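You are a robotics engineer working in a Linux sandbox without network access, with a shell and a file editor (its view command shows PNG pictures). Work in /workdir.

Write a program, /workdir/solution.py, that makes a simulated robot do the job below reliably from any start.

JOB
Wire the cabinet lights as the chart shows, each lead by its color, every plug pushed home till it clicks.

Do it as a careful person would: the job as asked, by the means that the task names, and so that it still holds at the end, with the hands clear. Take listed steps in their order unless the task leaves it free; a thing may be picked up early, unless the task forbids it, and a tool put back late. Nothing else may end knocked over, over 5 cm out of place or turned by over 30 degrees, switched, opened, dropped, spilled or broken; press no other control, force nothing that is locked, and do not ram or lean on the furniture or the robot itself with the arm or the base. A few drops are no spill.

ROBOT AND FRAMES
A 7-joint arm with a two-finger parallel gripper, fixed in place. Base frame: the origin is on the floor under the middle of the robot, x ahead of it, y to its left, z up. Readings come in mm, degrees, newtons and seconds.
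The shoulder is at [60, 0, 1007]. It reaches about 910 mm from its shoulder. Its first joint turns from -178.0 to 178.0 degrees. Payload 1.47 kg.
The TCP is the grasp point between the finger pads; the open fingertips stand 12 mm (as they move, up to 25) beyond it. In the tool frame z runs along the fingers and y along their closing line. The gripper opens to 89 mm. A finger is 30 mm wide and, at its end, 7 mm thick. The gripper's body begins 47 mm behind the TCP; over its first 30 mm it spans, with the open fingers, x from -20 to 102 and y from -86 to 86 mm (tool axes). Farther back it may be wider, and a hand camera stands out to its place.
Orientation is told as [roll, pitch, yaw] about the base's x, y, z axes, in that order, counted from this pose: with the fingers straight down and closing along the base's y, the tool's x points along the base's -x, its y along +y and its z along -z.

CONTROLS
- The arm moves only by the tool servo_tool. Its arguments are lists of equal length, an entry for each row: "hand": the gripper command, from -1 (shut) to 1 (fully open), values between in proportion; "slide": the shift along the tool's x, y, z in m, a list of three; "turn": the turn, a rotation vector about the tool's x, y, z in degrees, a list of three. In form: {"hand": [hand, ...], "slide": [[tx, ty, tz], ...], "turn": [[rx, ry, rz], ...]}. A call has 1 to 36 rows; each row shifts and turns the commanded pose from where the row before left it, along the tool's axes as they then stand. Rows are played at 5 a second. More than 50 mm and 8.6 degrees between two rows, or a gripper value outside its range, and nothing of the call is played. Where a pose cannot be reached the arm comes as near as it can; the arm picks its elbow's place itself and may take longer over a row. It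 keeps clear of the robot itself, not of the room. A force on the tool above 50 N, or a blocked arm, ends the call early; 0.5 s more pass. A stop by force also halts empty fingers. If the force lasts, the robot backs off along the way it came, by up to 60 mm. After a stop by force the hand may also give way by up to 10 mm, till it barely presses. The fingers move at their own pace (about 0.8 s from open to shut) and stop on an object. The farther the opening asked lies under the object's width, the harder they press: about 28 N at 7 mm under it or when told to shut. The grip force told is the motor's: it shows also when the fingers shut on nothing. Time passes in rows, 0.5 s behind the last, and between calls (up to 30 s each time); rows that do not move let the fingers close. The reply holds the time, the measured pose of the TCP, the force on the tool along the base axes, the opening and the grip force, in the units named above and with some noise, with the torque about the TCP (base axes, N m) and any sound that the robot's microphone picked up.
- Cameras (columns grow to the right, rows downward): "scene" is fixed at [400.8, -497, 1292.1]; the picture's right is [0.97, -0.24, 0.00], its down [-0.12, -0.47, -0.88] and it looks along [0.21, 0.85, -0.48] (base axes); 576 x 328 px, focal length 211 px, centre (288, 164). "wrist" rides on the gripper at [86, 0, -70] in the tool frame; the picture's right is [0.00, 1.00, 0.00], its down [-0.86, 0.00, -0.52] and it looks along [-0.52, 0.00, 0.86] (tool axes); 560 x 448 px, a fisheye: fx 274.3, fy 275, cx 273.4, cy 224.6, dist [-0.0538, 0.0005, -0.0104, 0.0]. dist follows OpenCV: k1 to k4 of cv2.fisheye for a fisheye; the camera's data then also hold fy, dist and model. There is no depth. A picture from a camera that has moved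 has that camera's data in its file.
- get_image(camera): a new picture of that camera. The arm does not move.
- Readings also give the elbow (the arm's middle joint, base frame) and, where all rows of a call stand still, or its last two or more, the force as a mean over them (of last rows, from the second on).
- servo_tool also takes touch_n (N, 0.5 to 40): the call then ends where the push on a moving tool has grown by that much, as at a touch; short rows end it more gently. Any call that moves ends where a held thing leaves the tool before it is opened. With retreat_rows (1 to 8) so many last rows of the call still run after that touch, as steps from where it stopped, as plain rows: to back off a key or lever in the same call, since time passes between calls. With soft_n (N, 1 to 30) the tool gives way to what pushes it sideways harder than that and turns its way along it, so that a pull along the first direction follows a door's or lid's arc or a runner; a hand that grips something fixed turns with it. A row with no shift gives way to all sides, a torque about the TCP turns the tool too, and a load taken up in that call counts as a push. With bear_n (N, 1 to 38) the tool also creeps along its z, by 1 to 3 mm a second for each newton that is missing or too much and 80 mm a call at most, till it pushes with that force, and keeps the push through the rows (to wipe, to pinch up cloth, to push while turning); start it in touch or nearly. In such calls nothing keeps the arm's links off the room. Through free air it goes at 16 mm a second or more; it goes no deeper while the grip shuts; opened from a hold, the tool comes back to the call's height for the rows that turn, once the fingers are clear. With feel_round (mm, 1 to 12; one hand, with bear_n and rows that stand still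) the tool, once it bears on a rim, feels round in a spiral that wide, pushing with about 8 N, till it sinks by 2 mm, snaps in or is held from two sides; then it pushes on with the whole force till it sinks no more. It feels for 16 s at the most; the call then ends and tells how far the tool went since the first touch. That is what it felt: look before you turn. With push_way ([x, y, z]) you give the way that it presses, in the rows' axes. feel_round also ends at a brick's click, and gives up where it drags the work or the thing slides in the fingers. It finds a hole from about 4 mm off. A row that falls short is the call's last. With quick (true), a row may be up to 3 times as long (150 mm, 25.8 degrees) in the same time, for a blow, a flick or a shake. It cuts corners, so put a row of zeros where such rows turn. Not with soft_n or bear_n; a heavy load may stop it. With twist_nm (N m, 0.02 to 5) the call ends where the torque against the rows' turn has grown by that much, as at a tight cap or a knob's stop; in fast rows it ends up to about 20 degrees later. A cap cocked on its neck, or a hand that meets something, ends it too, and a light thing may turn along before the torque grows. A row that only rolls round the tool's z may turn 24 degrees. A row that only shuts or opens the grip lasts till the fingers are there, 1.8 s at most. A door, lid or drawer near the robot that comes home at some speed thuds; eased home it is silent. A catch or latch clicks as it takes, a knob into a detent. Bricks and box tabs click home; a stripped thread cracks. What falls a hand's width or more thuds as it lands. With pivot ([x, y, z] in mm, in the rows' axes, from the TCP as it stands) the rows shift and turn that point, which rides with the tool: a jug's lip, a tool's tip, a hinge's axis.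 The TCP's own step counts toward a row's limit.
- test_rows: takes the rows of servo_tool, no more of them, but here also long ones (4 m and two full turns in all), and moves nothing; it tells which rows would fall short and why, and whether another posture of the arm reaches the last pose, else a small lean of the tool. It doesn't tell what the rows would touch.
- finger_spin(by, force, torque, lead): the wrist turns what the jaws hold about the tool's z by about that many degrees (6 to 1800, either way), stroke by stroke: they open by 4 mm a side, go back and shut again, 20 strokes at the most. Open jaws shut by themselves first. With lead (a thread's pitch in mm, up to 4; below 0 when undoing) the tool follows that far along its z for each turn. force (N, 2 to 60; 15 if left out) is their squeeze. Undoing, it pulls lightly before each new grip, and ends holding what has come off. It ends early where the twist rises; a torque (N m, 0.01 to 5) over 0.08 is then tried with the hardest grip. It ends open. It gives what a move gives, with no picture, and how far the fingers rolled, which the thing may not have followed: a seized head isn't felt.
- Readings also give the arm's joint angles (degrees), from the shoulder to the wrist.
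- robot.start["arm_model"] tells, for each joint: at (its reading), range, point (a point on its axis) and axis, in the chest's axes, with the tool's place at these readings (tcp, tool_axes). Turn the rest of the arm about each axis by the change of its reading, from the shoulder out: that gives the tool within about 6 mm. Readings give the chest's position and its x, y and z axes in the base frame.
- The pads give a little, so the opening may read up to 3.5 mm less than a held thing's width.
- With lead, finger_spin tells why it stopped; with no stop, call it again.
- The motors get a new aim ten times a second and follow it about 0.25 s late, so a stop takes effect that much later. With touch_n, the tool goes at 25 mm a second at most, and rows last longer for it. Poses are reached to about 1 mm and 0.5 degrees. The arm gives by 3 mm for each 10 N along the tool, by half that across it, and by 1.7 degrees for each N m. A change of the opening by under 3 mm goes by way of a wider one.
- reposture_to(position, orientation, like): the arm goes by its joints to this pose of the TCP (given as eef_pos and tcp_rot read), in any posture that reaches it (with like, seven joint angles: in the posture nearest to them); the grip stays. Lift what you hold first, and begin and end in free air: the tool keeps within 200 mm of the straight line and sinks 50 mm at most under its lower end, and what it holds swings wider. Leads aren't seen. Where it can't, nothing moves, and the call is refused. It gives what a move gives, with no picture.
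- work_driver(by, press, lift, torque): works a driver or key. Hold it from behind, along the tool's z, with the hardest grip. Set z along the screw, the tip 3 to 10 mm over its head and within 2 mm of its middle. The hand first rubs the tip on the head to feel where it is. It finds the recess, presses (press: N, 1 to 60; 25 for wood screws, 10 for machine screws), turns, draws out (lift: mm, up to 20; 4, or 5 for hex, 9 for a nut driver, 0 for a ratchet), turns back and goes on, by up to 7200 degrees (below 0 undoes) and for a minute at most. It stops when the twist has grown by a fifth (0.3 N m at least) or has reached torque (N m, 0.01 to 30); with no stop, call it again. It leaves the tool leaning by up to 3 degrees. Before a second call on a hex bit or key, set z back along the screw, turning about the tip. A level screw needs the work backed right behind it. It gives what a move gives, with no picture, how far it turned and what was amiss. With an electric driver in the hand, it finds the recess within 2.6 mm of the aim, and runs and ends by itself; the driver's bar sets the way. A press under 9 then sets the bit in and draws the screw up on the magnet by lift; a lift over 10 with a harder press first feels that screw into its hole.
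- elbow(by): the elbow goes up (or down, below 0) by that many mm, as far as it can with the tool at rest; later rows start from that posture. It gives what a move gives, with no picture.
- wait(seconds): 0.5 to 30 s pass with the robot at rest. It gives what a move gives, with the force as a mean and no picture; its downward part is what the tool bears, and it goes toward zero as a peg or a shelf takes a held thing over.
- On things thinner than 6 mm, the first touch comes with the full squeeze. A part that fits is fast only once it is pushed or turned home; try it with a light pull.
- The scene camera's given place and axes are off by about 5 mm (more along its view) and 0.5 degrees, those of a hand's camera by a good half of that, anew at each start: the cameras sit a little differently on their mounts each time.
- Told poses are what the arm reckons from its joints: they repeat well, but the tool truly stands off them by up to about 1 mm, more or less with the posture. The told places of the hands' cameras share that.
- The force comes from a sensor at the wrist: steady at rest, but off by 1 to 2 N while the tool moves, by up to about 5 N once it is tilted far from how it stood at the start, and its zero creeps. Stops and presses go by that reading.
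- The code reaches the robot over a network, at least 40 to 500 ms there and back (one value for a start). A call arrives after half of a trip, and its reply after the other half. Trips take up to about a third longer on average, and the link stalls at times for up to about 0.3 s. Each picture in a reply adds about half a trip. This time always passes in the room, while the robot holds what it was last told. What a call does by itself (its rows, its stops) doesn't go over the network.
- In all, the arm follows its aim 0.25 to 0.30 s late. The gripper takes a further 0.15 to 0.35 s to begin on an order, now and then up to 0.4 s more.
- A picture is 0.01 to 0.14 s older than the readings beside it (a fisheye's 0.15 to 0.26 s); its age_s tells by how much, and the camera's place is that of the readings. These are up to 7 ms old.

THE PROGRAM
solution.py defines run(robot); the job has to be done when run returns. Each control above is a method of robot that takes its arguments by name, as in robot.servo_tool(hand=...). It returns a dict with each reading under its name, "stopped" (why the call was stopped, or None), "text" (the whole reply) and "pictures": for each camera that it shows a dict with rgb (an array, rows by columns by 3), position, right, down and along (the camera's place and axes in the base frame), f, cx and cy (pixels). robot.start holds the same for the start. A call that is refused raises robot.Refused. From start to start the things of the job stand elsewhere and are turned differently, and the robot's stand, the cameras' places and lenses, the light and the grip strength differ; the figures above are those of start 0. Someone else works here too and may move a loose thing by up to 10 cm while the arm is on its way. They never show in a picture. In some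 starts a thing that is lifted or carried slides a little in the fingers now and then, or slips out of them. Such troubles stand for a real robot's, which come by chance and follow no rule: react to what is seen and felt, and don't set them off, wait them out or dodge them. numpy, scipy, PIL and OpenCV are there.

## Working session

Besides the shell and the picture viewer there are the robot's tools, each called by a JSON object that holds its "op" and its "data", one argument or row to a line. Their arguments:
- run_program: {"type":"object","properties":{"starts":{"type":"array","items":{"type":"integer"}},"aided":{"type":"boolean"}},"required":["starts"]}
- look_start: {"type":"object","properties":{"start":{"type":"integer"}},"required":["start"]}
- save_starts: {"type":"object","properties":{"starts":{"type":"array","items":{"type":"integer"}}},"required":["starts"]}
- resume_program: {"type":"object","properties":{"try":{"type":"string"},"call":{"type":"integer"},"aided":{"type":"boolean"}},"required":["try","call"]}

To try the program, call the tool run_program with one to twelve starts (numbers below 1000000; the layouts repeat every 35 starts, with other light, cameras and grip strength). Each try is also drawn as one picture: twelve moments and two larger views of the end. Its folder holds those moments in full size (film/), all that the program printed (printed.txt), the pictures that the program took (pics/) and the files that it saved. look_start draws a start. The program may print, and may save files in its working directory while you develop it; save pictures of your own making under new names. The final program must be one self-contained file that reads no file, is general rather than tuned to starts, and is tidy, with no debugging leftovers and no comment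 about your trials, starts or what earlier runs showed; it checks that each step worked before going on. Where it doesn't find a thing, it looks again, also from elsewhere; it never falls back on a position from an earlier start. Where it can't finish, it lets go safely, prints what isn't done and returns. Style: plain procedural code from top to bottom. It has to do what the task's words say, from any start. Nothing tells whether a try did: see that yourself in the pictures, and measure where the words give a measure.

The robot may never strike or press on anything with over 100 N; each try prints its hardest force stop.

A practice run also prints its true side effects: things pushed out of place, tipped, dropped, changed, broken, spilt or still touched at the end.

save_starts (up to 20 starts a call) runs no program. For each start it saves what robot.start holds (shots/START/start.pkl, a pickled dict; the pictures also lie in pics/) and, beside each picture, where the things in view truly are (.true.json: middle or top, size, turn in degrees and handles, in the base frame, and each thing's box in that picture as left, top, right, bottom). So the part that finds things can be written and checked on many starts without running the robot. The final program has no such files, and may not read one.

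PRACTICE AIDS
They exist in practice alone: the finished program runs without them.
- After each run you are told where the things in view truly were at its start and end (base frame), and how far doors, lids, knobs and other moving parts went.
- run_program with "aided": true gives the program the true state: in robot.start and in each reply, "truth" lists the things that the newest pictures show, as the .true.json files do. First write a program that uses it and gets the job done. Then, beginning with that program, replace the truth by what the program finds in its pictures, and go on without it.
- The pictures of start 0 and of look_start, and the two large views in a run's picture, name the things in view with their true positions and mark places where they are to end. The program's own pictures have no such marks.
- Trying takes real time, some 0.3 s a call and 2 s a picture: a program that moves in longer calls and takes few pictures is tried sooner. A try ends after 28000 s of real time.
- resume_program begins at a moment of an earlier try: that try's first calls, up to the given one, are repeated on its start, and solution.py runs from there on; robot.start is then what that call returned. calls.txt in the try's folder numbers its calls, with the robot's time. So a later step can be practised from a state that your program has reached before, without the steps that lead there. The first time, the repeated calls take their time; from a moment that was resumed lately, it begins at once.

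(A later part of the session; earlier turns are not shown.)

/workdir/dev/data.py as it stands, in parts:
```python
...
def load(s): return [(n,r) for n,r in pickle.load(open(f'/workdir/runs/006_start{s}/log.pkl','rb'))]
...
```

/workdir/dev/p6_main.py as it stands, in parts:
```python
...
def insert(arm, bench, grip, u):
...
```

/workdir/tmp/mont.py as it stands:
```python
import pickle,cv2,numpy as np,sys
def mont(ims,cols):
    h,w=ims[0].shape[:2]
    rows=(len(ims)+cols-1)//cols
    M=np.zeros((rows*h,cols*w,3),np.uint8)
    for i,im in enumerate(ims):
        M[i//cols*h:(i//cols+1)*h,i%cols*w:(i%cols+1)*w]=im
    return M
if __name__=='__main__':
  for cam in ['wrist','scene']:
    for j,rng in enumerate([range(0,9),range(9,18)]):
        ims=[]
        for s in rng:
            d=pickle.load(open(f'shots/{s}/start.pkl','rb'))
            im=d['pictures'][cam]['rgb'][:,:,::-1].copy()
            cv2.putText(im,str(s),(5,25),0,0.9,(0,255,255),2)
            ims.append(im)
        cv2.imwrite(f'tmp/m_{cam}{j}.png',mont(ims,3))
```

```bash
cd /workdir && cat dev/p3_strip.py dev/p4_plugs.py dev/viz.py
```

```text
# ---------------------------------------------------------------- finding the strip

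def fingertip_pixels(pictures):
    """Where the two open fingertips show: they alone stay dark in every picture."""
    zoom = 4
    bright = np.sort([p["rgb"].max(axis=2) for p in pictures], axis=0)[-2].astype(np.float32)
    found = []
    for corner in ([105, 230], [340, 230]):
        patch = bright[corner[1]:corner[1] + 100, corner[0]:corner[0] + 105]
        patch = cv2.resize(patch, None, fx=zoom, fy=zoom, interpolation=cv2.INTER_CUBIC)
        dark = (patch < 0.5 * np.median(patch)).astype(np.uint8)
        _, parts, stats, _ = cv2.connectedComponentsWithStats(
            cv2.morphologyEx(dark, cv2.MORPH_OPEN, disc(3 * zoom)))
        finger = parts == 1 + np.argmax(stats[1:, cv2.CC_STAT_AREA])
        top = np.argmax(finger.sum(axis=1) > 6 * zoom)
        column = np.nonzero(finger[top + 3 * zoom:top + 18 * zoom])[1].mean()
        found.append((np.array([column + 0.5, top]) / zoom - 0.5) + corner)
    return np.array(found)


def dark_spots(picture, most=120):
    """Pixels of the clearest small, round, dark spots."""
    gray = picture["rgb"].max(axis=2).astype(np.float32)
    score = np.zeros_like(gray)
    for sigma in (1.2, 1.8, 2.7):
        soft = cv2.GaussianBlur(gray, (0, 0), sigma)
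        xx, yy, xy = (cv2.Sobel(soft, -1, dx, dy, scale=0.25) for dx, dy in ((2, 0), (0, 2), (1, 1)))
        weakest_bend = (xx + yy) / 2 - np.hypot((xx - yy) / 2, xy)
        score = np.maximum(score, weakest_bend * sigma ** 2 / (cv2.GaussianBlur(gray, (0, 0), 5) + 25))
    score = cv2.GaussianBlur(score, (0, 0), 0.8)
    peaks = (score == cv2.dilate(score, disc(7))) & (score > 0.025)
    rows, columns = np.nonzero(peaks[1:-1, 1:-1])
    spots = []
    for k in np.argsort(-score[rows + 1, columns + 1])[:most]:
        near = score[rows[k]:rows[k] + 3, columns[k]:columns[k] + 3]
        fine = [(c - a) / (2 * (2 * b - a - c) + 1e-9) for a, b, c in (near[1], near[:, 1])]
        spots.append([columns[k] + 1 + fine[0], rows[k] + 1 + fine[1]])
    return np.array(spots).reshape(-1, 2)


def bench_axes(heading):
    c, s = np.cos(np.radians(heading)), np.sin(np.radians(heading))
    return np.array([[s, -c, 0.0], [c, s, 0.0], UP])


def socket_points(strip):
    """The sockets' mouths in the base frame; strip holds the bench frame's origin and heading."""
    local = np.array([[u, 0.0, SOCKET_HEIGHT] for u in SOCKETS.values()])
    return strip[:3] + local @ bench_axes(strip[3])


def match_sockets(view, strip, tolerance):
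    """Pairs of socket number and the dark spot at its place in this view."""
    gaps = np.linalg.norm(project(view, socket_points(strip))[:, None] - view["spots"], axis=2)
    return [(k, view["spots"][gap.argmin()]) for k, gap in enumerate(gaps)
            if gap.size and gap.min() < tolerance]


def guess_strips(view):
    """Strip poses for which this view shows the hub's four sockets, the best supported first."""
    sight = rays(view, view["spots"])
    sight = sight[sight[:, 2] < -0.2]
    flat = sight / -sight[:, 2:]
    guesses = []
    for a, b in combinations(flat, 2):
        if np.cross(b - a, a)[2] < 0:
            a, b = b, a
        drop = (SOCKETS["hub BAR"] - SOCKETS["hub POWER"]) / np.linalg.norm(b - a)
        if 80 < drop < 400:
            origin = view["eye"] + drop * (a + b) / 2 - SOCKET_HEIGHT * UP
            strip = np.append(origin, np.degrees(np.arctan2(b[0] - a[0], a[1] - b[1])))
            if {2, 3, 4, 5} <= {k for k, _ in match_sockets(view, strip, 1.5)}:
                guesses.append((len(match_sockets(view, strip, 4.0)), strip))
    return [strip for _, strip in sorted(guesses, key=lambda guess: -guess[0])]


def fit_strip(pictures, strip, mount, tips):
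    """Fit the strip's pose and the camera's mount to the sockets and fingertips in all pictures."""
    in_tool = dict(pictures[0], **CAMERA_IN_TOOL)
    for tolerance in (6.0, 3.0, 1.8):
        matches = [match_sockets(mounted(p, mount), strip, tolerance) for p in pictures]

        def errors(x):
            points = socket_points(x[:4])
            seen = [project(mounted(p, x[4:]), points)[k] - spot
                    for p, pairs in zip(pictures, matches) for k, spot in pairs]
            fingers = 2 * (project(mounted(in_tool, x[4:]), FINGERTIPS) - tips)
            return np.concatenate(seen + [fingers.ravel(), x[4:7] / 6, x[7:] / 0.6])

        x = least_squares(errors, np.concatenate([strip, mount]), loss="soft_l1").x
        strip, mount = x[:4], x[4:]
    return strip, mount, [k for pairs in matches for k, _ in pairs]


# ---------------------------------------------------------------- finding plugs

def color_labels(picture):
    """For each pixel the number of the lead colour that it shows (from 1, else 0), and if it is wood."""
    soft = cv2.GaussianBlur(picture["rgb"].astype(np.float32), (0, 0), 0.6)
    hue, saturation, value = cv2.split(cv2.cvtColor(soft, cv2.COLOR_RGB2HSV))
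    hue = (hue + 60) % 360 - 60
    labels = np.zeros(hue.shape, np.uint8)
    wood = (hue > 10) & (hue < 40) & (saturation > 0.17)
    for number, (low, high, least) in enumerate(COLORS.values(), 1):
        labels[(hue > low) & (hue < high) & (saturation > least) & (saturation * value > 11)] = number
    return labels, wood


def label_of(color):
    return list(COLORS).index(color) + 1


def hidden_by_gripper(view, mount, opening):
    """Pixels that may show the gripper or the rim of the lens, not the room."""
    in_tool = mounted(dict(view, **CAMERA_IN_TOOL), mount)
    rows, columns = np.indices(view["rgb"].shape[:2])
    sight = rays(in_tool, np.stack([columns, rows], axis=-1))
    step = sight / np.maximum(-sight[..., :1], 1e-3)
    near, far = (in_tool["eye"] + step * (in_tool["eye"][0] - x) for x in (15, -15))
    tip = 14 if opening > 80 else 26
    fingers = (near[..., 2] < tip) & (np.abs(far[..., 1]) > opening / 2 - 1)
    return fingers | (near[..., 2] < -30) | (sight @ in_tool["axes"][:, 2] < 0.5)


def plug_axes(heading, pitch=0.0):
    """Rows: along the plug toward its pin, to its left, and up."""
    return Rotation.from_euler("yz", [-pitch, heading], degrees=True).as_matrix().T


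def box_gap(eye, sight, centre, axes, half):
    """By how much lines of sight miss a box; below 0 where they pass through it."""
    o, d = axes @ (eye - centre), sight @ axes.T
    return np.max([(np.abs(o[i] * d[:, j] - o[j] * d[:, i]) - half[i] * np.abs(d[:, j])
                    - half[j] * np.abs(d[:, i])) / (np.hypot(d[:, i], d[:, j]) + 1e-9)
                   for i, j in ((0, 1), (0, 2), (1, 2))], axis=0)


def plug_outline(patch, pose):
    """How far each pixel of a patch is covered by a plug at pose (x, y, z, heading, pitch)."""
    centre, axes = pose[:3], plug_axes(*pose[3:])
    body = np.array([PLUG_LENGTH, PLUG_WIDTH, PLUG_WIDTH]) / 2 - 1.2
    gap = np.min([box_gap(patch.eye, patch.sight, centre, axes, body) - 1.2,
                  box_gap(patch.eye, patch.sight, centre - 18 * axes[0], axes, [4, 1, 1]) - 2.0,
                  box_gap(patch.eye, patch.sight, centre - 30 * axes[0], axes, [9, 1, 1]) - 1.0], axis=0)
    return 0.5 - 0.5 * np.tanh(gap / patch.pixel)


def plug_patch(view, color, centre):
    """The pixels round a point that can tell about a plug of this colour."""
    distance = np.linalg.norm(centre - view["eye"])
    middle = project(view, centre)
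    rows, columns = np.indices(view["labels"].shape)
    near = np.hypot(columns - middle[0], rows - middle[1]) < 30 * view["f"] / distance
    own = view["labels"] == label_of(color)
    covered = cv2.dilate((view["labels"] * ~own).astype(np.uint8), disc(3)) > 0
    use = near & ~view["hidden"] & (own | ~covered)
    return SimpleNamespace(eye=view["eye"], sight=rays(view, np.stack([columns[use], rows[use]], -1)),
                           own=own[use].astype(float), wood=view["wood"][use], pixel=distance / view["f"])


def fit_plug(views, color, centre):
    """Fit a plug's outline near a point; None if no plug of this colour shows there."""
    patches = [plug_patch(view, color, centre) for view in views]
    if any(p.own.sum() * p.pixel ** 2 < 100 or p.wood.mean() < 0.15 for p in patches):
        return None

    def errors(pose, blur=1.0):
        misses = [plug_outline(SimpleNamespace(**dict(vars(p), pixel=p.pixel * blur)), pose) - p.own
                  for p in patches]
        stiffness = 0.6 if len(patches) > 1 else 6.0
        return np.concatenate(misses + [[stiffness * (pose[2] - centre[2]), 0.4 * stiffness * pose[4]]])

    starts = [np.append(centre, [heading, 0.0]) for heading in range(0, 360, 15)]
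    first = min(starts, key=lambda pose: np.sum(errors(pose, 2.0) ** 2))
    fits = []
    for pose in (first, first + [0, 0, 0, 180, 0]):
        for blur in (2.5, 1.0):
            fit = least_squares(errors, pose, args=(blur,), x_scale=[1, 1, 1, 4, 4], max_nfev=12)
            pose = fit.x
        fits.append(fit)
    pose = min(fits, key=lambda fit: fit.cost).x
    outlines = [plug_outline(patch, pose) for patch in patches]
    match = min(np.minimum(o, p.own).sum() / np.maximum(o, p.own).sum() for o, p in zip(outlines, patches))
    if match < 0.5:
        return None
    return SimpleNamespace(color=color, centre=pose[:3], heading=pose[3], pitch=pose[4], match=match)


def bench_grid(bench, us, vs, z):
    u, v = np.meshgrid(us, vs)
    return bench.origin + np.stack([u, v, np.full_like(u, z)], axis=-1) @ bench.axes


def plugs_in_view(view, bench):
    """The plugs that this view shows in front of the strip."""
    cell = 1.5
    u, v, _ = bench.axes @ (view["eye"] - bench.origin)
    grid = bench_grid(bench, np.arange(u - 300, u + 300, cell), np.arange(v - 150, -2, cell), PLUG_WIDTH / 2)
    labels = sample(view, view["labels"] * ~view["hidden"], grid)
    plugs = []
    for color in COLORS:
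        mask = cv2.morphologyEx((labels == label_of(color)).astype(np.uint8), cv2.MORPH_CLOSE, disc(3))
        blobs = cv2.morphologyEx(mask, cv2.MORPH_OPEN, disc(7))
        count, parts, stats, _ = cv2.connectedComponentsWithStats(cv2.dilate(blobs, disc(5)))
        for k in range(1, count):
            if stats[k, cv2.CC_STAT_AREA] * cell ** 2 < 2200:
                plugs.append(fit_plug([view], color, grid[parts == k].mean(axis=0)))
    return [plug for plug in plugs if plug]


import sys,pickle,cv2,numpy as np
from types import SimpleNamespace
sys.path.insert(0,'/workdir/tmp')
from mont import mont
exec(''.join(open('/workdir/dev/'+f).read() for f in ['p1_head.py','p2_cam.py','p3_strip.py','p4_plugs.py']))
def views(run):
    out=[]
    with open(run+'/views.pkl','rb') as f:
        while True:
            try: d=pickle.load(f)
            except EOFError: return out
            d['view']['rgb']=cv2.imdecode(d['view']['png'],1); d['bench']=d['bench'] and SimpleNamespace(**d['bench']); out.append(d)
def mosaic(ds,cell=1.6):
    g=bench_grid(ds[0]['bench'],np.arange(-400,520,cell),np.arange(40,-330,-cell),6.0)
    best=np.full(g.shape[:2],1e9);im=np.zeros(g.shape,'u1')
    for d in ds:
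        v=d['view'];hid=hidden_by_gripper(v,np.zeros(6),d['last']['gripper_width'])
        px=project(v,g).astype('f4')
        c=cv2.remap(v['rgb'],px[...,0],px[...,1],cv2.INTER_LINEAR)
        dist=np.linalg.norm(g-v['eye'],axis=2)+1000.*sample(v,hid.astype('u1'),g,1)
        m=dist<best;best[m]=dist[m];im[m]=c[m]
    im=im[:,:,::-1].copy();cv2.putText(im,str(ds[0]['call']),(3,im.shape[0]-5),0,.6,(0,255,255),2);return im
def surveys(run):
    V=views(run);G=[];cur=[]
    for d in V+[dict(name='')]:
        if d['name']=='survey' and not (cur and d['call']-cur[-1]['call']>4): cur.append(d)
        else:
            if cur: G.append(cur)
            cur=[d] if d['name']=='survey' else []
    return G
if __name__=='__main__':
    mode=sys.argv[1]
    if mode=='s':
        G=surveys(sys.argv[2])
        if len(sys.argv)>3: G=[G[int(i)] for i in sys.argv[3].split(',')]
        cv2.imwrite('/workdir/tmp/show.png',mont([mosaic(g) for g in G],3))
    if mode=='e':
        ims=[]
        for r in sys.argv[2:]:
            im=mosaic(surveys(r)[-1]);cv2.putText(im,r.split('start')[-1],(480,225),0,.7,(0,255,255),2);ims.append(im)
        cv2.imwrite('/workdir/tmp/show.png',mont(ims,3))
    if mode=='v':
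        names=sys.argv[3].split(',');lo,hi=[int(x) for x in sys.argv[4].split(',')];x0,y0,x1,y1=[int(x) for x in sys.argv[5].split(',')];sc=float(sys.argv[6])
        ims=[]
        for d in views(sys.argv[2]):
            if (d['name'] in names or names==['all']) and lo<=d['call']<=hi:
                im=cv2.resize(d['view']['rgb'][y0:y1,x0:x1,::-1],None,fx=sc,fy=sc,interpolation=cv2.INTER_CUBIC);cv2.putText(im,f"{d['call']} {d['name']}",(3,15),0,.5,(0,255,255),1);ims.append(im)
        cv2.imwrite('/workdir/tmp/show.png',mont(ims,min(len(ims),max(1,1700//ims[0].shape[1]))))
```

```bash
cd /workdir && cut -c1-260 runs/007_start0/log.txt; python3 dev/viz.py s runs/007_start0
```

```text
[1]   . servo 9  t=2.4 [362.6 359.3 907.6] [0.1, -17.8, 37.9] F [-0.3 -0.3 -0.6] w 88.9 0.1 j -20 -158 
[3]   . servo 7  t=4.7 [486.3 198.  907.3] [0.2, -18.1, 12.8] F [-0.7 -0.6 -0.6] w 88.9 0.0 j -30 -156 
[5]   . servo 11  t=7.8 [181.7 454.6 907.5] [-0.3, -17.9, 63.1] F [ 0.1  0.  -1. ] w 88.9 0.1 j -9 -159 
[7]   . servo 6  t=10.3 [303.  543.6 829.4] [0.2, -11.9, 53.7] F [-0.1 -0.5 -0.7] w 88.9 0.0 j -11 -170 
[9]   . servo 7  t=12.6 [444.4 401.8 830.2] [-0.1, -11.8, 34.2] F [ 0.  -0.6 -0.4] w 88.9 0.1 j -19 -172 
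[11]   . servo 7  t=14.8 [599.6 246.2 830.1] [0.0, -11.9, 12.7] F [ 0.1 -0.6 -0.2] w 88.9 0.1 j -12 -170 
[12] strip [ 29.3 683.8 740. ] 45.01 [ 0.4 -0.2 -2.1 -0.4  0.1 -0.1] [1 3 5 5 6 6 4 4]
[13]   . servo 6  t=17.1 [ 300.2 -131.3  190. ] [0.0, -0.1, 3.6] F [-0.  -0.1  0.2] w 88.9 0.0 j -14 -172 
[15]   . servo 8  t=20.0 [  40.2 -130.5  190.1] [0.2, -0.1, 30.0] F [ 0.3 -0.7 -0.3] w 88.9 0.1 j 0 -168 
[17]   . servo 8  t=22.9 [-220.  -129.7  190.6] [0.0, 0.0, 57.5] F [ 0.6 -0.4  0.3] w 88.9 0.1 j 10 -166 
[18] survey [('blue', [205.0, -103.0], -14), ('green', [-28.0, -87.0], -6), ('green', [103.0, -104.0], -7), ('yellow', [26.0, -100.0], 5), ('blue', [332.0, -137.0], -16), ('red', [-361.0, -80.0], 17), ('yellow', [156.0, -93.0], 2), ('red', [-234.0, -44.0], 16)
[18] job yellow 165 {1: np.float64(-16.900424648909876), -1: np.float64(13.736727213481657)}
[19]   . servo 3  t=25.8 [-169.9 -240.   191.1] [0.0, 0.0, 57.5] F [-0.6 -0.4  0.4] w 88.9 0.0 j 12 -169 
[20]   . repos 0  t=33.8 [-169.9 -240.6  190.7] [-0.2, -0.1, 89.8] F [ 0.2 -0.6 -0.1] w 88.9 0.0 j 25 158 
[21]   . servo 11  t=36.6 [156.6 -65.8 104.9] [0.2, 0.5, 46.9] F [ 0.1 -0.4  0.2] w 30.4 0.0 j 1 164 
[23]   . servo 4  t=38.5 [ 156.5 -102.4   71. ] [0.0, -2.7, 47.7] F [ 0.2 -0.8  0.5] w 30.4 0.1 j 1 162 
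[24] plug yellow [155.9 -94.2   9.8] 2.67 -8.84 0.85
[25]   . servo 9 {'touch_n': 4} t=41.5 [ 157.3 -103.6   28.5] [0.0, -2.6, 47.2] F [ 0.1 -0.6  0.3] w 30.4 0.0 j 1 162 
[26]   . servo 3  t=43.4 [ 157.3 -103.6   28.6] [0.0, -2.6, 47.2] F [-0.1 -0.3  0. ] w 14.0 28.0 j 1 162 
[27]   . servo 4  t=44.8 [ 157.5 -103.7   69.3] [0.0, -2.7, 47.2] F [ 0.3 -0.4 -0.5] w 14.0 28.1 j 0 162 
[29]   . servo 2  t=46.1 [166.4 -72.7  69.9] [0.0, -2.6, 44.7] F [-0.2 -0.4 -0.4] w 14.0 27.8 j 0 164 
[30]   . servo 6  t=47.9 [166.2 -36.6  57.1] [0.0, -2.6, 44.7] F [ 0.1 -0.6 -0.2] w 14.0 27.5 j 0 165 
[32]   . servo 3 {'bear_n': 30, 'feel_round': 5} t=53.8 [166.  -16.3  57.9] [1.3, 7.8, 45.0] F [-0.4 -1.6  0.8] w 14.0 28.3 j -1 166 {'stopped': 'stopped in row 3: it sank and bears again, or is held from two sides; the commanded pose is now the measured one',
[32] depth [ 1.  13.5 -1.5]
[34]   . servo 3  t=55.6 [166.  -16.3  57.9] [1.3, 7.8, 45.0] F [ 0.2 -1.1  0.1] w 24.1 0.0 j -1 166 
[35]   . servo 5  t=57.3 [165.9 -19.7 107.7] [1.3, 7.8, 45.0] F [ 0.2 -1.2  0. ] w 24.1 0.1 j -2 166 
[36]   . servo 7  t=59.3 [ 299.7 -129.6  189.7] [0.2, -0.1, 27.9] F [-0.3 -0.6 -0.3] w 88.9 0.0 j -8 165 
[38]   . servo 8  t=62.5 [  40.2 -129.9  189.5] [0.0, -0.2, 54.0] F [ 0.1 -0.6  0.2] w 88.9 0.1 j 3 168 
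[40]   . servo 8  t=65.9 [-220.  -129.4  190. ] [0.0, 0.2, 81.5] F [ 0.5 -0.5 -0.2] w 88.9 0.0 j 16 172 
[41] survey [('blue', [204.0, -103.0], -14), ('green', [103.0, -104.0], -8), ('green', [-28.0, -86.0], -6), ('blue', [332.0, -137.0], -15), ('red', [-362.0, -81.0], 17), ('yellow', [25.0, -99.0], 4), ('red', [-236.0, -44.0], 16), ('yellow', [180.0, 7.0], 0)]
[41] job yellow 60 {1: np.float64(-5.229768344821196), -1: np.float64(4.316631980997869)}
[42]   . servo 8  t=68.8 [ 22.6 -68.6 107. ] [0.0, -0.1, 49.2] F [-0.1 -0.4  0.5] w 30.1 0.0 j 3 176 
[44]   . servo 4  t=70.6 [  23.1 -105.1   72.6] [0.1, -2.8, 49.3] F [ 0.1 -0.4 -0.1] w 30.1 0.1 j 3 175 
[45] plug yellow [  23.6 -100.4    9.2] 4.32 -5.64 0.85
[46]   . servo 9 {'touch_n': 4} t=73.6 [  24.3 -105.8   30.3] [0.2, -2.7, 49.3] F [-0.1 -0.6 -0.1] w 30.1 0.1 j -5 171 
[47]   . servo 3  t=75.5 [  24.2 -105.7   30.6] [0.2, -2.8, 49.3] F [-0.4 -0.6  0.6] w 14.0 27.6 j -5 171 
[48]   . servo 4  t=76.9 [  24.1 -106.1   71. ] [0.1, -2.8, 49.3] F [-0.  -0.4  0. ] w 14.0 28.4 j -6 171 
[50]   . servo 2  t=78.2 [ 60.2 -69.6  71.4] [0.4, -3.1, 45.1] F [-0.1 -0.3  0. ] w 14.0 28.0 j -7 171 
[51]   . servo 6  t=80.0 [ 60.3 -33.2  59.3] [0.3, -3.1, 45.1] F [ 0.1 -0.3 -0.4] w 14.0 28.3 j -7 171 
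[53]   . servo 3 {'bear_n': 30, 'feel_round': 5} t=85.2 [ 60.7 -13.6  60.4] [0.1, 6.2, 45.0] F [ 0.3 -1.4  0.7] w 14.0 28.0 j -7 173 {'stopped': 'stopped in row 3: it sank and bears again, or is held from two sides; the commanded pose is now the measured one',
[53] depth [ 0.7 16.2  1. ]
[55]   . servo 3  t=87.1 [ 60.9 -13.6  60. ] [0.1, 6.2, 44.9] F [ 1.1 -2.   0.3] w 23.4 0.1 j -7 173 
[56]   . servo 5  t=88.7 [ 60.9 -17.7 109.4] [0.1, 6.2, 44.9] F [ 0.1 -0.4  0.5] w 24.1 0.1 j -8 173 
[57]   . servo 9  t=91.2 [ 300.2 -129.   189.5] [0.0, 0.1, 27.7] F [-0.1 -0.2  0.2] w 88.9 0.0 j -18 163 
[59]   . servo 8  t=94.4 [  40.  -129.6  189.2] [0.0, -0.1, 54.1] F [ 0.1 -0.8  0.3] w 88.9 0.1 j -6 167 
[61]   . servo 8  t=98.0 [-220.3 -130.4  189.4] [0.0, 0.0, 81.8] F [ 0.4 -0.5 -0.1] w 88.9 0.1 j 8 170 
[62] survey [('green', [102.0, -104.0], -8), ('blue', [205.0, -104.0], -14), ('green', [-29.0, -87.0], -6), ('blue', [332.0, -138.0], -16), ('red', [-361.0, -79.0], 17), ('red', [-234.0, -43.0], 15), ('yellow', [180.0, 9.0], -1), ('yellow', [91.0, 8.0], 2)]
[62] job blue 20 {1: np.float64(-5.483699194434735), -1: np.float64(0.636675799153295)}
[63]   . servo 12  t=101.8 [212.9 -73.4 105.9] [-0.1, -0.1, 30.9] F [ 0.6 -0.7  0. ] w 30.1 0.0 j -12 170 
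[65]   . servo 4  t=103.7 [ 202.9 -107.5   72.4] [-0.2, -3.1, 30.8] F [-0.1 -0.1 -0.2] w 30.1 0.1 j -12 169 
[66] plug blue [ 204.6 -101.9    7.1] -14.62 -6.4 0.86
[67]   . servo 9 {'touch_n': 4} t=107.0 [ 201.9 -107.3   29.7] [-0.1, -3.1, 30.3] F [ 0.1 -0.2  0.4] w 30.1 0.0 j -11 168 
[68]   . servo 3  t=108.8 [ 201.9 -107.3   29.8] [-0.1, -3.1, 30.4] F [0.  0.  0.3] w 14.0 28.0 j -11 168 
[69]   . servo 4  t=110.2 [ 202.3 -107.6   69.9] [-0.2, -3.1, 30.3] F [ 0.4 -0.4 -0.3] w 14.0 27.8 j -12 169 
[71]   . servo 7  t=112.5 [ 20.3 -69.7  70.7] [-0.2, -3.0, 45.0] F [ 0.4 -0.4 -0.1] w 14.0 27.9 j -7 176 
[72]   . servo 6  t=114.3 [ 20.  -33.7  58.6] [-0.1, -3.1, 45.0] F [-0.4 -0.1 -0.2] w 14.0 27.8 j -11 174 
[74]   . servo 3 {'bear_n': 30, 'feel_round': 5} t=119.1 [ 20.5 -13.8  59.4] [-0.3, 3.9, 45.0] F [ 1.  -1.1  0.2] w 14.0 28.1 j -11 175 {'stopped': 'stopped in row 3: it sank and bears again, or is held from two sides; the commanded pose is now the measured on
[74] depth [ 0.5 16.  -0. ]
[76]   . servo 3  t=121.0 [ 20.5 -13.8  58.3] [-0.3, 3.9, 45.0] F [-0.1 -0.7 -0.2] w 24.1 0.0 j -11 175 
[77]   . servo 5  t=122.7 [ 21.  -18.1 108.8] [-0.3, 3.9, 44.9] F [ 0.3 -0.4  0.3] w 24.1 0.1 j -12 175 
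[78]   . servo 9  t=125.1 [-219.8 -129.9  190.3] [0.0, 0.0, 81.4] F [ 0.5 -0.5  0.1] w 88.9 0.1 j -1 168 
[80]   . servo 8  t=128.3 [  40.2 -130.7  190.3] [0.0, -0.2, 54.1] F [-0.1 -0.4  0.1] w 88.9 0.1 j -13 166 
[82]   . servo 8  t=131.8 [ 300.  -130.6  190.2] [0.2, -0.1, 27.7] F [ 0.4 -0.2  0. ] w 88.9 0.2 j -23 161 
[83] survey [('green', [-29.0, -87.0], -6), ('green', [102.0, -104.0], -8), ('blue', [313.0, -132.0], -76), ('red', [-234.0, -44.0], 15), ('red', [-361.0, -79.0], 17), ('yellow', [180.0, 7.0], -1), ('yellow', [89.0, 7.0], 3), ('blue', [45.0, 9.0], 1)]
[83] job blue 320 {1: np.float64(-26.28411016690947), -1: np.float64(-45.49669394029354)}
[84]   . servo 4  t=134.3 [ 228.1 -258.6  190.1] [0.2, -0.2, 27.8] F [ 0.1 -0.3  0.2] w 88.9 0.0 j -24 169 
[85]   . repos 0  t=141.6 [ 228.6 -258.   189.8] [0.1, 0.1, -4.3] F [-0.1 -0.2  0.5] w 88.9 0.0 j -26 -159 
[86]   . servo 7  t=143.6 [ 342.5 -125.   107.2] [-0.2, -0.3, -30.8] F [ 0.1 -0.3 -0.1] w 29.7 0.1 j -26 -147 
[88]   . servo 4  t=145.5 [ 302.6 -136.3   72.4] [0.2, -15.0, -32.1] F [ 0.2 -0.5  0.6] w 29.7 0.0 j -32 -133 
[89] plug blue [ 313.9 -133.2    7.1] -76.81 -5.93 0.88
[90]   . servo 9 {'touch_n': 4} t=148.7 [ 302.5 -135.7   29.6] [0.2, -15.0, -32.1] F [ 0.4 -1.   0.4] w 29.7 0.1 j -29 -134 
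[91]   . servo 3  t=150.5 [ 302.4 -135.8   29.6] [0.2, -15.0, -31.6] F [ 0.2 -0.6  0.4] w 14.0 28.0 j -29 -134 
[92]   . servo 4  t=151.9 [ 303.2 -135.6   70.1] [-0.1, -15.1, -31.9] F [ 0.3 -0.6 -0.2] w 14.0 27.7 j -33 -134 
[94]   . servo 10  t=154.9 [320.7 -74.3  71.6] [0.0, -15.1, 45.3] F [ 0.2 -0.1 -0.8] w 14.0 28.0 j 72 -176 
[95]   . servo 6  t=156.7 [320.3 -38.5  59.2] [0.0, -15.1, 45.3] F [-0.1 -0.1 -0.5] w 14.0 27.9 j 75 -176 
[97]   . servo 3 {'bear_n': 30, 'feel_round': 5} t=166.6 [320.9 -25.8  60.3] [0.1, -14.1, 45.2] F [-0.4 -7.8  0.9] w 14.0 27.7 j 78 -176 {'out of reach, approached as far as the arm can': 'row 3 (row 3: joint 7 at its end (1 is at the shoulder); short by 0.0 m
[97] depth [0.9 8.7 1.6]
[99]   . servo 3  t=168.9 [320.9 -24.8  60.4] [-0.1, -14.2, 45.2] F [ 0.2 -0.8 -0.7] w 24.1 0.0 j 84 -176 
[100]   . servo 5  t=170.6 [321.  -26.8 105.2] [0.1, -14.3, 45.1] F [-0.  -0.4 -0.5] w 24.1 0.1 j 94 -176 {'out of reach, approached as far as the arm can': 'row 5 (row 5: joint 7 at its end (1 is at the shoulder); short by 6.0 mm and 0.0 degrees)'}
[101]   . servo 8  t=172.8 [ 299.7 -130.7  189.6] [0.4, 0.0, 3.4] F [-0.2 -0.6  0.1] w 88.9 0.0 j 100 -131 
[103]   . servo 8  t=176.0 [  39.2 -129.7  191.4] [0.3, 0.1, 30.0] F [-0.1 -0.1  0.1] w 88.9 0.0 j 103 -125 
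[105]   . servo 8  t=179.1 [-219.6 -129.   192.6] [0.3, -0.4, 57.2] F [-0.  -0.7  0.3] w 88.9 0.1 j 98 -129 
[106] survey [('green', [-28.0, -86.0], -7), ('green', [104.0, -103.0], -8), ('red', [-362.0, -80.0], 17), ('red', [-215.0, -297.0], 1), ('blue', [-6.0, 9.0], -3), ('blue', [331.0, 11.0], -1), ('yellow', [67.0, 12.0], 1), ('yellow', [156.0, 8.0], 0)]
[106] job red -60 {1: np.float64(6.708701911508456), -1: np.float64(-32.574255777331786)}
[107]   . servo 6  t=182.0 [-216.6 -265.3  109. ] [0.5, -0.1, 45.9] F [-0.1 -0.5  0.2] w 29.7 0.1 j 98 -101 
[109]   . servo 6  t=184.1 [-220.3 -128.9  192.7] [0.4, 0.0, 57.3] F [ 0.1 -0.4  0.6] w 88.5 0.1 j 98 -130 
[111]   . servo 8  t=187.5 [  40.  -129.8  191.1] [0.3, -0.3, 30.0] F [ 0.1 -0.2  0.3] w 88.5 0.1 j 104 -125 
[113]   . servo 8  t=190.5 [ 300.2 -130.7  189.2] [0.4, 0.1, 3.7] F [ 0.4 -0.2  0.3] w 88.5 0.1 j 99 -131 
[114] survey [('green', [103.0, -103.0], -6), ('green', [-28.0, -86.0], -6), ('red', [-361.0, -79.0], 16), ('red', [-234.0, -43.0], 16), ('blue', [331.0, 12.0], -1), ('blue', [50.0, 12.0], 0), ('yellow', [156.0, 7.0], 0), ('yellow', [67.0, 12.0], 1)]
[114] job red -270 {1: np.float64(17.18590807386815), -1: np.float64(-24.492502219032957)}
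[115]   . servo 18  t=195.4 [-369.7  -47.6  110.5] [0.1, -0.3, 61.3] F [ 0.1 -0.4  0.2] w 29.7 0.2 j 84 -144 
[117]   . servo 4  t=197.2 [-360.3  -84.    76. ] [0.1, -3.2, 60.6] F [ 0.1 -0.6  0. ] w 29.7 0.0 j 86 -131 
[118] plug red [-361.1  -80.     9.5] 15.82 -8.21 0.86
[119]   . servo 9 {'touch_n': 4} t=200.3 [-360.5  -84.5   33.3] [0.1, -3.2, 60.6] F [-0.1 -0.1  0. ] w 29.7 0.1 j 82 -131 
[120]   . servo 3  t=202.1 [-360.3  -84.5   33.4] [0.1, -3.2, 60.6] F [-0.2 -0.2  0.3] w 14.0 27.5 j 82 -131 
[121]   . servo 4  t=203.5 [-359.8  -84.5   73.7] [0.1, -3.2, 60.6] F [ 0.4 -0.4 -0.3] w 14.0 27.3 j 85 -131 
[123]   . servo 4  t=205.3 [-270.5  -67.9   74.4] [0.4, -3.3, 44.9] F [ 0.4 -0.4  0. ] w 14.0 27.9 j 86 -119 
[124]   . servo 6  t=207.2 [-270.2  -32.6   61.3] [0.4, -3.3, 45.0] F [ 0.2 -0.5 -0.1] w 14.0 27.7 j 84 -124 
[126]   . servo 3 {'bear_n': 30, 'feel_round': 5} t=211.7 [-270.5  -12.9   64.3] [-2.4, 5.4, 44.8] F [ 3.8 -7.4  3.7] w 14.0 27.9 j 81 -139 {'stopped': 'stopped in row 3: it sank and bears again, or is held from two sides; the commanded pose is now the measure
[126] depth [-0.5 16.9  4.9]
[128]   . servo 3  t=214.0 [-270.5  -13.    64.4] [-2.4, 5.3, 44.8] F [ 0.2 -0.9  1.1] w 24.1 0.6 j 81 -139 
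[129]   . servo 5  t=215.7 [-270.3  -16.2  113.9] [-2.3, 5.2, 44.8] F [ 0.3 -0.4  0.4] w 24.1 0.1 j 81 -140 
[130]   . servo 6  t=217.6 [-219.6 -129.9  188.8] [0.1, -0.2, 57.5] F [ 0.4 -0.6  0.6] w 88.9 0.0 j 98 -129 
[132]   . servo 8  t=220.8 [  39.7 -129.7  188.6] [0.1, 0.1, 30.0] F [-0.  -0.4  0.2] w 88.9 0.0 j 103 -125 
[134]   . servo 8  t=223.8 [ 300.4 -129.8  187.6] [0.1, -0.2, 3.6] F [ 0.2 -0.5  0.3] w 88.9 0.1 j 99 -131 
[135] survey [('green', [103.0, -104.0], -6), ('green', [-28.0, -87.0], -6), ('red', [-233.0, -43.0], 24), ('red', [-214.0, -296.0], 1), ('blue', [-3.0, 9.0], -6), ('blue', [332.0, 10.0], -2), ('yellow', [67.0, 13.0], 2), ('yellow', [95.0, 10.0], 4)]
[135] job green -155 {1: np.float64(10.555086851523328), -1: np.float64(-15.136548666995168)}
[136]   . servo 10  t=227.2 [-25.5 -55.8 105. ] [0.2, 0.0, 38.6] F [ 0.5 -0.6 -0.1] w 30.4 0.1 j 92 -131 
[138]   . servo 4  t=229.1 [-28.8 -92.3  70.9] [-0.1, -3.2, 38.0] F [ 0.1 -0.   0. ] w 30.4 0.0 j 90 -125 
[139] plug green [-28.3 -86.3   7.8] -6.86 -3.99 0.89
[140]   . servo 9 {'touch_n': 4} t=232.2 [-29.6 -92.4  28.9] [-0.1, -3.2, 38.0] F [ 0.4 -0.6  0.6] w 30.4 0.2 j 86 -124 
[141]   . servo 3  t=234.1 [-29.6 -92.4  28.8] [-0.1, -3.2, 38.0] F [ 0.3 -0.4  0.3] w 14.0 28.0 j 86 -124 
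[142]   . servo 4  t=235.5 [-29.8 -92.5  68.9] [-0.1, -3.2, 38.0] F [ 0.4 -0.3  0.2] w 14.0 28.4 j 90 -125 
[144]   . servo 5  t=237.5 [-155.2  -72.8   70.1] [0.2, -3.1, 44.8] F [-0.1 -0.5  0.4] w 14.0 28.3 j 89 -123 
[145]   . servo 6  t=239.3 [-154.8  -37.3   57.5] [0.2, -3.1, 44.8] F [-0.  -0.4 -0.1] w 14.0 27.7 j 87 -128 
[147]   . servo 3 {'bear_n': 30, 'feel_round': 5} t=244.9 [-155.   -16.5   58.3] [-1.4, 0.4, 45.0] F [ 0.1 -0.6 -0.1] w 14.0 28.0 j 85 -133 {'stopped': 'stopped in row 3: it sank and bears again, or is held from two sides; the commanded pose is now the measure
[147] depth [ 0.  17.3 -1.1]
[149]   . servo 3  t=246.7 [-155.   -16.5   58.2] [-1.4, 0.4, 45.0] F [ 0.1 -0.8  0.3] w 24.1 0.2 j 85 -133 
[150]   . servo 5  t=248.4 [-154.7  -20.6  108.7] [-1.4, 0.4, 45.0] F [ 0.1 -0.4  0.3] w 24.1 0.2 j 87 -134 
[151]   . servo 6  t=250.2 [-220.  -130.2  189.9] [-0.3, -0.2, 57.6] F [ 0.1 -0.8  0. ] w 88.9 0.2 j 98 -129 
[153]   . servo 8  t=253.4 [  40.5 -130.7  190.3] [0.0, 0.0, 30.1] F [-0.1  0.   0.3] w 88.9 0.2 j 104 -124 
[155]   . servo 8  t=256.5 [ 300.  -130.1  189.9] [0.2, 0.0, 3.9] F [-0.1 -0.7  0. ] w 88.9 0.1 j 100 -131 
[156] survey [('green', [99.0, -101.0], -46), ('red', [-233.0, -43.0], 25), ('red', [-215.0, -296.0], 1), ('green', [-148.0, 8.0], 0), ('blue', [-6.0, 8.0], -2), ('blue', [50.0, 12.0], 1), ('yellow', [156.0, 7.0], 0), ('yellow', [67.0, 14.0], 1)]
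[156] job green -20 {1: np.float64(3.0485336277152157), -1: np.float64(-36.66537395925849)}
[157]   . servo 7  t=259.5 [120.8 -80.5 106.5] [0.1, 0.0, -0.7] F [-0.1 -0.3  0.2] w 30.1 0.0 j 94 -105 
[159]   . servo 4  t=261.4 [  95.1 -105.8   72.5] [0.1, -3.0, -2.8] F [ 0.4 -0.6  0.1] w 30.1 0.1 j 91 -96 
[160] plug green [ 100.4 -100.5    6.4] -47.9 -9.68 0.85
[161]   . servo 9 {'touch_n': 4} t=264.6 [  94.7 -104.5   30.9] [0.2, -2.9, -2.8] F [-0.3  0.6  2. ] w 30.4 0.6 j 86 -96 
[162]   . servo 3  t=270.6 [  94.5 -104.1   33.8] [0.3, -3.2, -2.9] F [-1.1 -0.4  5.9] w 15.0 27.8 j 87 -96 
[163]   . servo 4  t=272.1 [  95.3 -104.7   69.8] [-0.1, -3.0, -2.9] F [ 0.7 -0.6 -0.8] w 15.0 27.3 j 90 -96 
[165]   . servo 6  t=274.9 [ 42.9 -66.7  63.4] [-5.5, -2.7, 38.0] F [-0.4 -8.6  0.1] w 2.8 30.1 j 88 -132 {'stopped': 'stopped in row 6: the force on the tool passed its limit at 53 N (the readings are from after the stop); the commanded pose is now the measur
[166]   . servo 9  t=277.3 [-33.9 -41.4  62.3] [1.5, -3.2, 46.3] F [ 0.4 -0.6 -0.6] w 2.4 27.6 j 90 -138 {'stops so far': '1, the hardest at 53 N'}
[168]   . servo 3 {'bear_n': 30, 'feel_round': 5} t=296.8 [-32.  -17.2  67.9] [1.8, -2.7, 46.7] F [-3.7 -9.1  1.9] w 2.4 27.5 j 87 -142 {'the tool went since the first touch': [1.1, -1.0, 5.7], 'stops so far': '1, the hardest at 53 N'}
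[168] depth [-12.   16.6   8.5]
[170]   . servo 3  t=299.9 [-32.  -18.2  68.1] [1.9, -2.6, 46.7] F [-0.5 -1.9 -0.1] w 24.5 0.0 j 87 -142 {'stops so far': '1, the hardest at 53 N'}
[171]   . servo 5  t=301.6 [-27.4 -18.4 118.4] [1.7, -3.3, 46.2] F [ 0.2 -0.8 -0.5] w 24.5 0.2 j 89 -143 {'stops so far': '1, the hardest at 53 N'}
[172]   . servo 8  t=303.8 [-220.  -129.9  190.6] [-0.2, 0.1, 57.6] F [-0.1 -0.4 -0.1] w 88.9 0.0 j 97 -130 {'heard': 'pop', 'stops so far': '1, the hardest at 53 N'}
[174]   . servo 8  t=307.1 [  40.5 -129.3  190.8] [0.0, 0.2, 30.0] F [ 0.1 -0.6  0.1] w 88.9 0.1 j 102 -125 {'stops so far': '1, the hardest at 53 N'}
[176]   . servo 8  t=310.1 [ 300.8 -129.1  190.9] [-0.3, 0.0, 4.0] F [ 0.2 -0.4  0.2] w 88.9 0.0 j 98 -132 {'stops so far': '1, the hardest at 53 N'}
[177] survey [('green', [74.0, -92.0], -47), ('blue', [-187.0, -75.0], 52), ('blue', [122.0, -116.0], -147), ('red', [-233.0, -43.0], 25), ('red', [-215.0, -296.0], 0), ('green', [-148.0, 9.0], 0), ('yellow', [66.0, 11.0], 1), ('yellow', [155.0, 6.0], -4)]
```

View /workdir/tmp/show.png

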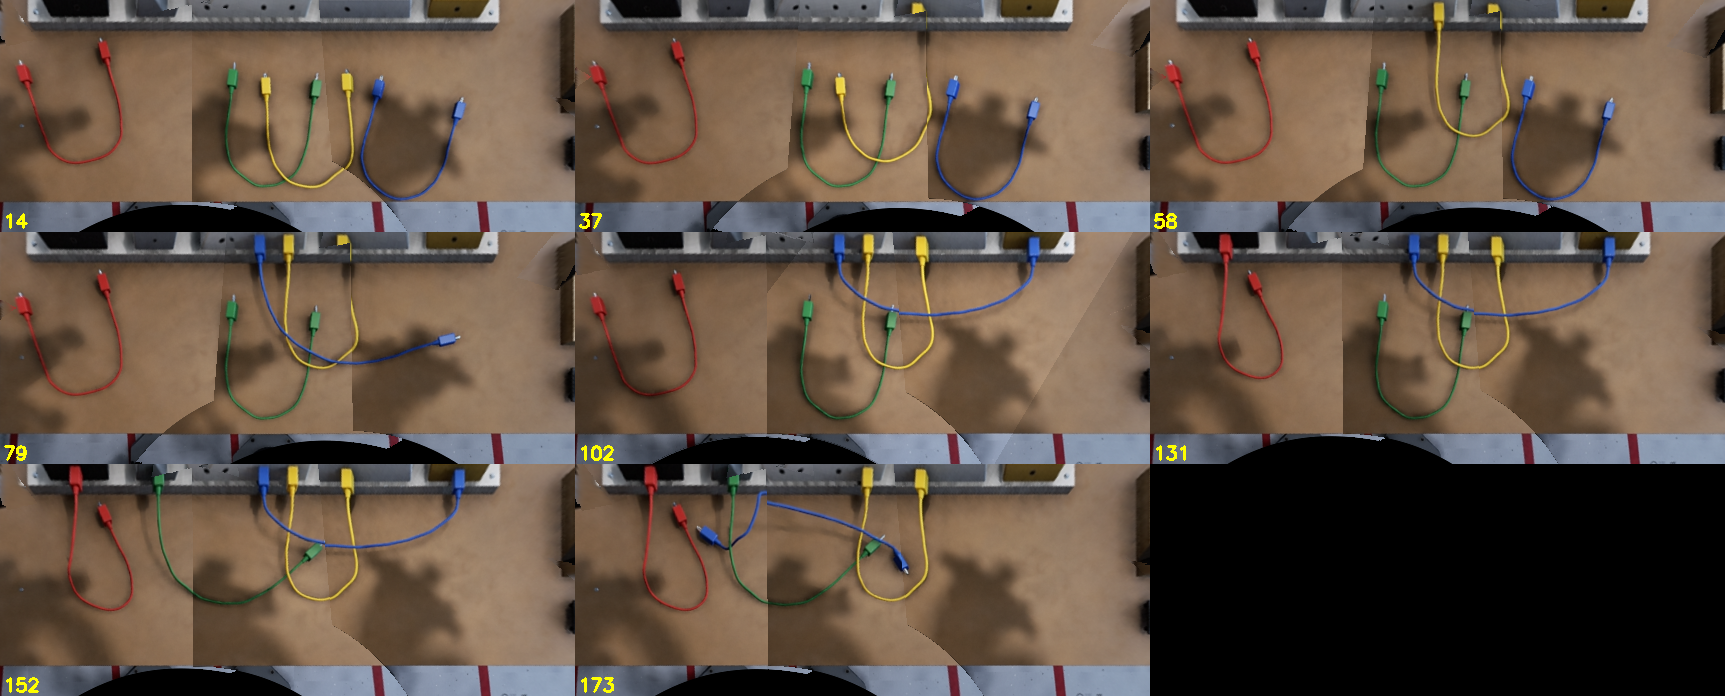

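```bash
cd /workdir && grep -n "bear_n" runs/007_start0/log.txt | cut -c150-700; ls runs runs/006_start* | head -40; cat dev/data.py; ls shots/0 shots/0/pics; python3 -c "
import json;d=json.load(open('shots/0/pics/000_scene.true.json'));print(json.dumps(d)[:3500])"
```

```text
stopped in row 3: it sank and bears again, or is held from two sides; the commanded pose is now the measured one', 'the tool went since the first touch': [9.6, 8.8, 0.2], 'heard': 'snap', 'stopped in row 3': 'it sank and bears again, or is held from two sides; the commanded pose is now the measured one'}
stopped in row 3: it sank and bears again, or is held from two sides; the commanded pose is now the measured one', 'the tool went since the first touch': [7.9, 8.1, 1.0], 'heard': 'snap', 'stopped in row 3': 'it sank and bears again, or is held from two sides; the commanded pose is now the measured one'}
: 'stopped in row 3: it sank and bears again, or is held from two sides; the commanded pose is now the measured one', 'the tool went since the first touch': [7.1, 7.0, 0.4], 'heard': 'snap', 'stopped in row 3': 'it sank and bears again, or is held from two sides; the commanded pose is now the measured one'}
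reach, approached as far as the arm can': 'row 3 (row 3: joint 7 at its end (1 is at the shoulder); short by 0.0 mm and 0.0 degrees)', 'the tool went since the first touch': [2.6, 2.5, 0.5]}
ped': 'stopped in row 3: it sank and bears again, or is held from two sides; the commanded pose is now the measured one', 'the tool went since the first touch': [6.9, 8.5, 1.8], 'heard': 'snap', 'stopped in row 3': 'it sank and bears again, or is held from two sides; the commanded pose is now the measured one'}
pped': 'stopped in row 3: it sank and bears again, or is held from two sides; the commanded pose is now the measured one', 'the tool went since the first touch': [5.5, 6.0, 0.3], 'heard': 'snap', 'stopped in row 3': 'it sank and bears again, or is held from two sides; the commanded pose is now the measured one'}
l went since the first touch': [1.1, -1.0, 5.7], 'stops so far': '1, the hardest at 53 N'}
runs:
002_start1
004_start0
005_start0
006_start0
006_start1
006_start11
006_start14
006_start2
006_start21
006_start3
006_start4
006_start5
006_start6
006_start7
006_start9
007_start0

runs/006_start0:
calls.txt
film
film.png
log.pkl
pics
printed.txt
solution.py

runs/006_start1:
calls.txt
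film
film.png
log.pkl
pics
printed.txt
solution.py

runs/006_start11:
calls.txt
film
film.png
import pickle,numpy as np
ST=[0,1,2,3,4,5,6,7,9,11,14,21]
def load(s): return [(n,r) for n,r in pickle.load(open(f'/workdir/runs/006_start{s}/log.pkl','rb'))]
def pics(s): return [r['pictures']['wrist'] for n,r in load(s) if n!='last']
shots/0:
pics
start.pkl

shots/0/pics:
000_scene.json
000_scene.png
000_scene.true.json
000_wrist.json
000_wrist.png
000_wrist.true.json
{"time_s": 0.0, "things": [{"name": "red lead", "centre": [200.0, 539.0, 743.0], "corners": [[224.0, 481.0, 742.0], [298.0, 579.0, 747.0], [183.0, 644.0, 747.0], [137.0, 530.0, 742.0]], "top_z": 747.0, "box": [189, 158, 221, 173]}, {"name": "red plug", "centre": [193.0, 662.0, 747.0], "size": [14.0, 14.0, 46.0], "yaw": -29.0, "tilt": 90, "foot_top_z": [740.0, 754.0]}, {"name": "red plug", "centre": [308.0, 597.0, 747.0], "size": [14.0, 14.0, 46.0], "yaw": -29.0, "tilt": 90, "foot_top_z": [740.0, 754.0]}, {"name": "green lead", "centre": [382.0, 306.0, 743.0], "corners": [[488.0, 305.0, 747.0], [407.0, 409.0, 747.0], [324.0, 321.0, 742.0], [381.0, 245.0, 742.0]], "top_z": 747.0, "box": [226, 174, 263, 196]}, {"name": "green plug", "centre": [425.0, 423.0, 747.0], "size": [14.0, 14.0, 50.0], "yaw": -52.0, "tilt": 90, "foot_top_z": [740.0, 754.0]}, {"name": "green plug", "centre": [506.0, 319.0, 747.0], "size": [14.0, 14.0, 50.0], "yaw": -52.0, "tilt": 90, "foot_top_z": [740.0, 754.0]}, {"name": "yellow lead", "centre": [432.0, 254.0, 744.0], "corners": [[451.0, 194.0, 742.0], [535.0, 272.0, 747.0], [437.0, 360.0, 747.0], [371.0, 250.0, 745.0]], "top_z": 747.0, "box": [237, 178, 275, 201]}, {"name": "yellow plug", "centre": [451.0, 376.0, 747.0], "size": [14.0, 14.0, 46.0], "yaw": -42.0, "tilt": 90, "foot_top_z": [740.0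, 754.0]}, {"name": "yellow plug", "centre": [549.0, 287.0, 747.0], "size": [14.0, 14.0, 46.0], "yaw": -42.0, "tilt": 90, "foot_top_z": [740.0, 754.0]}, {"name": "blue lead", "centre": [520.0, 137.0, 743.0], "corners": [[625.0, 121.0, 747.0], [559.0, 235.0, 747.0], [464.0, 160.0, 742.0], [507.0, 78.0, 742.0]], "top_z": 747.0, "box": [262, 189, 304, 217]}, {"name": "blue plug", "centre": [577.0, 246.0, 747.0], "size": [14.0, 14.0, 46.0], "yaw": -60.0, "tilt": 90, "foot_top_z": [740.0, 754.0]}, {"name": "blue plug", "centre": [643.0, 131.0, 747.0], "size": [14.0, 14.0, 46.0], "yaw": -60.0, "tilt": 90, "foot_top_z": [740.0, 754.0], "box": [304, 198, 312, 204]}]}
```

```bash
cd /workdir && grep -rn -i "heard\|click\|snap" runs/005_start0/*.txt | cut -c1-400 | head; cat tmp/mont.py; cat > tmp/lay.py <<'E'
import json,numpy as np,cv2,sys
sys.path.insert(0,'tmp')
from mont import mont
from scipy.interpolate import splprep,splev
C={'red':(0,0,255),'green':(0,170,0),'yellow':(0,210,230),'blue':(255,80,0)}
def uv(p): return np.array([(p[0]-p[1])/2**.5,(p[0]+p[1])/2**.5])
for s in [0,1,5]:
    for cam in ['scene','wrist']:
        d=json.load(open(f'shots/{s}/pics/000_{cam}.true.json'))
        print(s,cam,[t['name'] for t in d['things']], [k for k in d if k!='things'])
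E
python3 tmp/lay.py
```

```text
runs/005_start0/printed.txt:65:push t=70.5 uvz=[-240.4  663.5  797.1] rot=[-0.1, -9.7, 44.7] F=[  2.3 -10.    5.1] M=[-0.01, -0.05, -0.05] w=14.0 gf=28.4 stop=None pics=[] None ['heard']
import pickle,cv2,numpy as np,sys
def mont(ims,cols):
    h,w=ims[0].shape[:2]
    rows=(len(ims)+cols-1)//cols
    M=np.zeros((rows*h,cols*w,3),np.uint8)
    for i,im in enumerate(ims):
        M[i//cols*h:(i//cols+1)*h,i%cols*w:(i%cols+1)*w]=im
    return M
if __name__=='__main__':
  for cam in ['wrist','scene']:
    for j,rng in enumerate([range(0,9),range(9,18)]):
        ims=[]
        for s in rng:
            d=pickle.load(open(f'shots/{s}/start.pkl','rb'))
            im=d['pictures'][cam]['rgb'][:,:,::-1].copy()
            cv2.putText(im,str(s),(5,25),0,0.9,(0,255,255),2)
            ims.append(im)
        cv2.imwrite(f'tmp/m_{cam}{j}.png',mont(ims,3))
0 scene ['red lead', 'red plug', 'red plug', 'green lead', 'green plug', 'green plug', 'yellow lead', 'yellow plug', 'yellow plug', 'blue lead', 'blue plug', 'blue plug'] ['time_s']
0 wrist ['red lead', 'red plug', 'red plug', 'green lead', 'green plug', 'green plug', 'yellow lead', 'yellow plug', 'yellow plug', 'blue lead', 'blue plug', 'blue plug'] ['time_s']
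1 scene ['red lead', 'red plug', 'red plug', 'green lead', 'green plug', 'green plug', 'yellow lead', 'yellow plug', 'yellow plug', 'blue lead', 'blue plug', 'blue plug', 'wiring chart'] ['time_s']
1 wrist ['red lead', 'red plug', 'red plug', 'green lead', 'green plug', 'green plug', 'yellow lead', 'yellow plug', 'yellow plug', 'blue lead', 'blue plug', 'blue plug', 'wiring chart'] ['time_s']
5 scene ['red lead', 'red plug', 'red plug', 'green lead', 'green plug', 'green plug', 'yellow lead', 'yellow plug', 'blue lead'] ['time_s']
5 wrist ['red lead', 'red plug', 'red plug', 'green lead', 'green plug', 'green plug', 'yellow lead', 'yellow plug', 'blue lead'] ['time_s']
```

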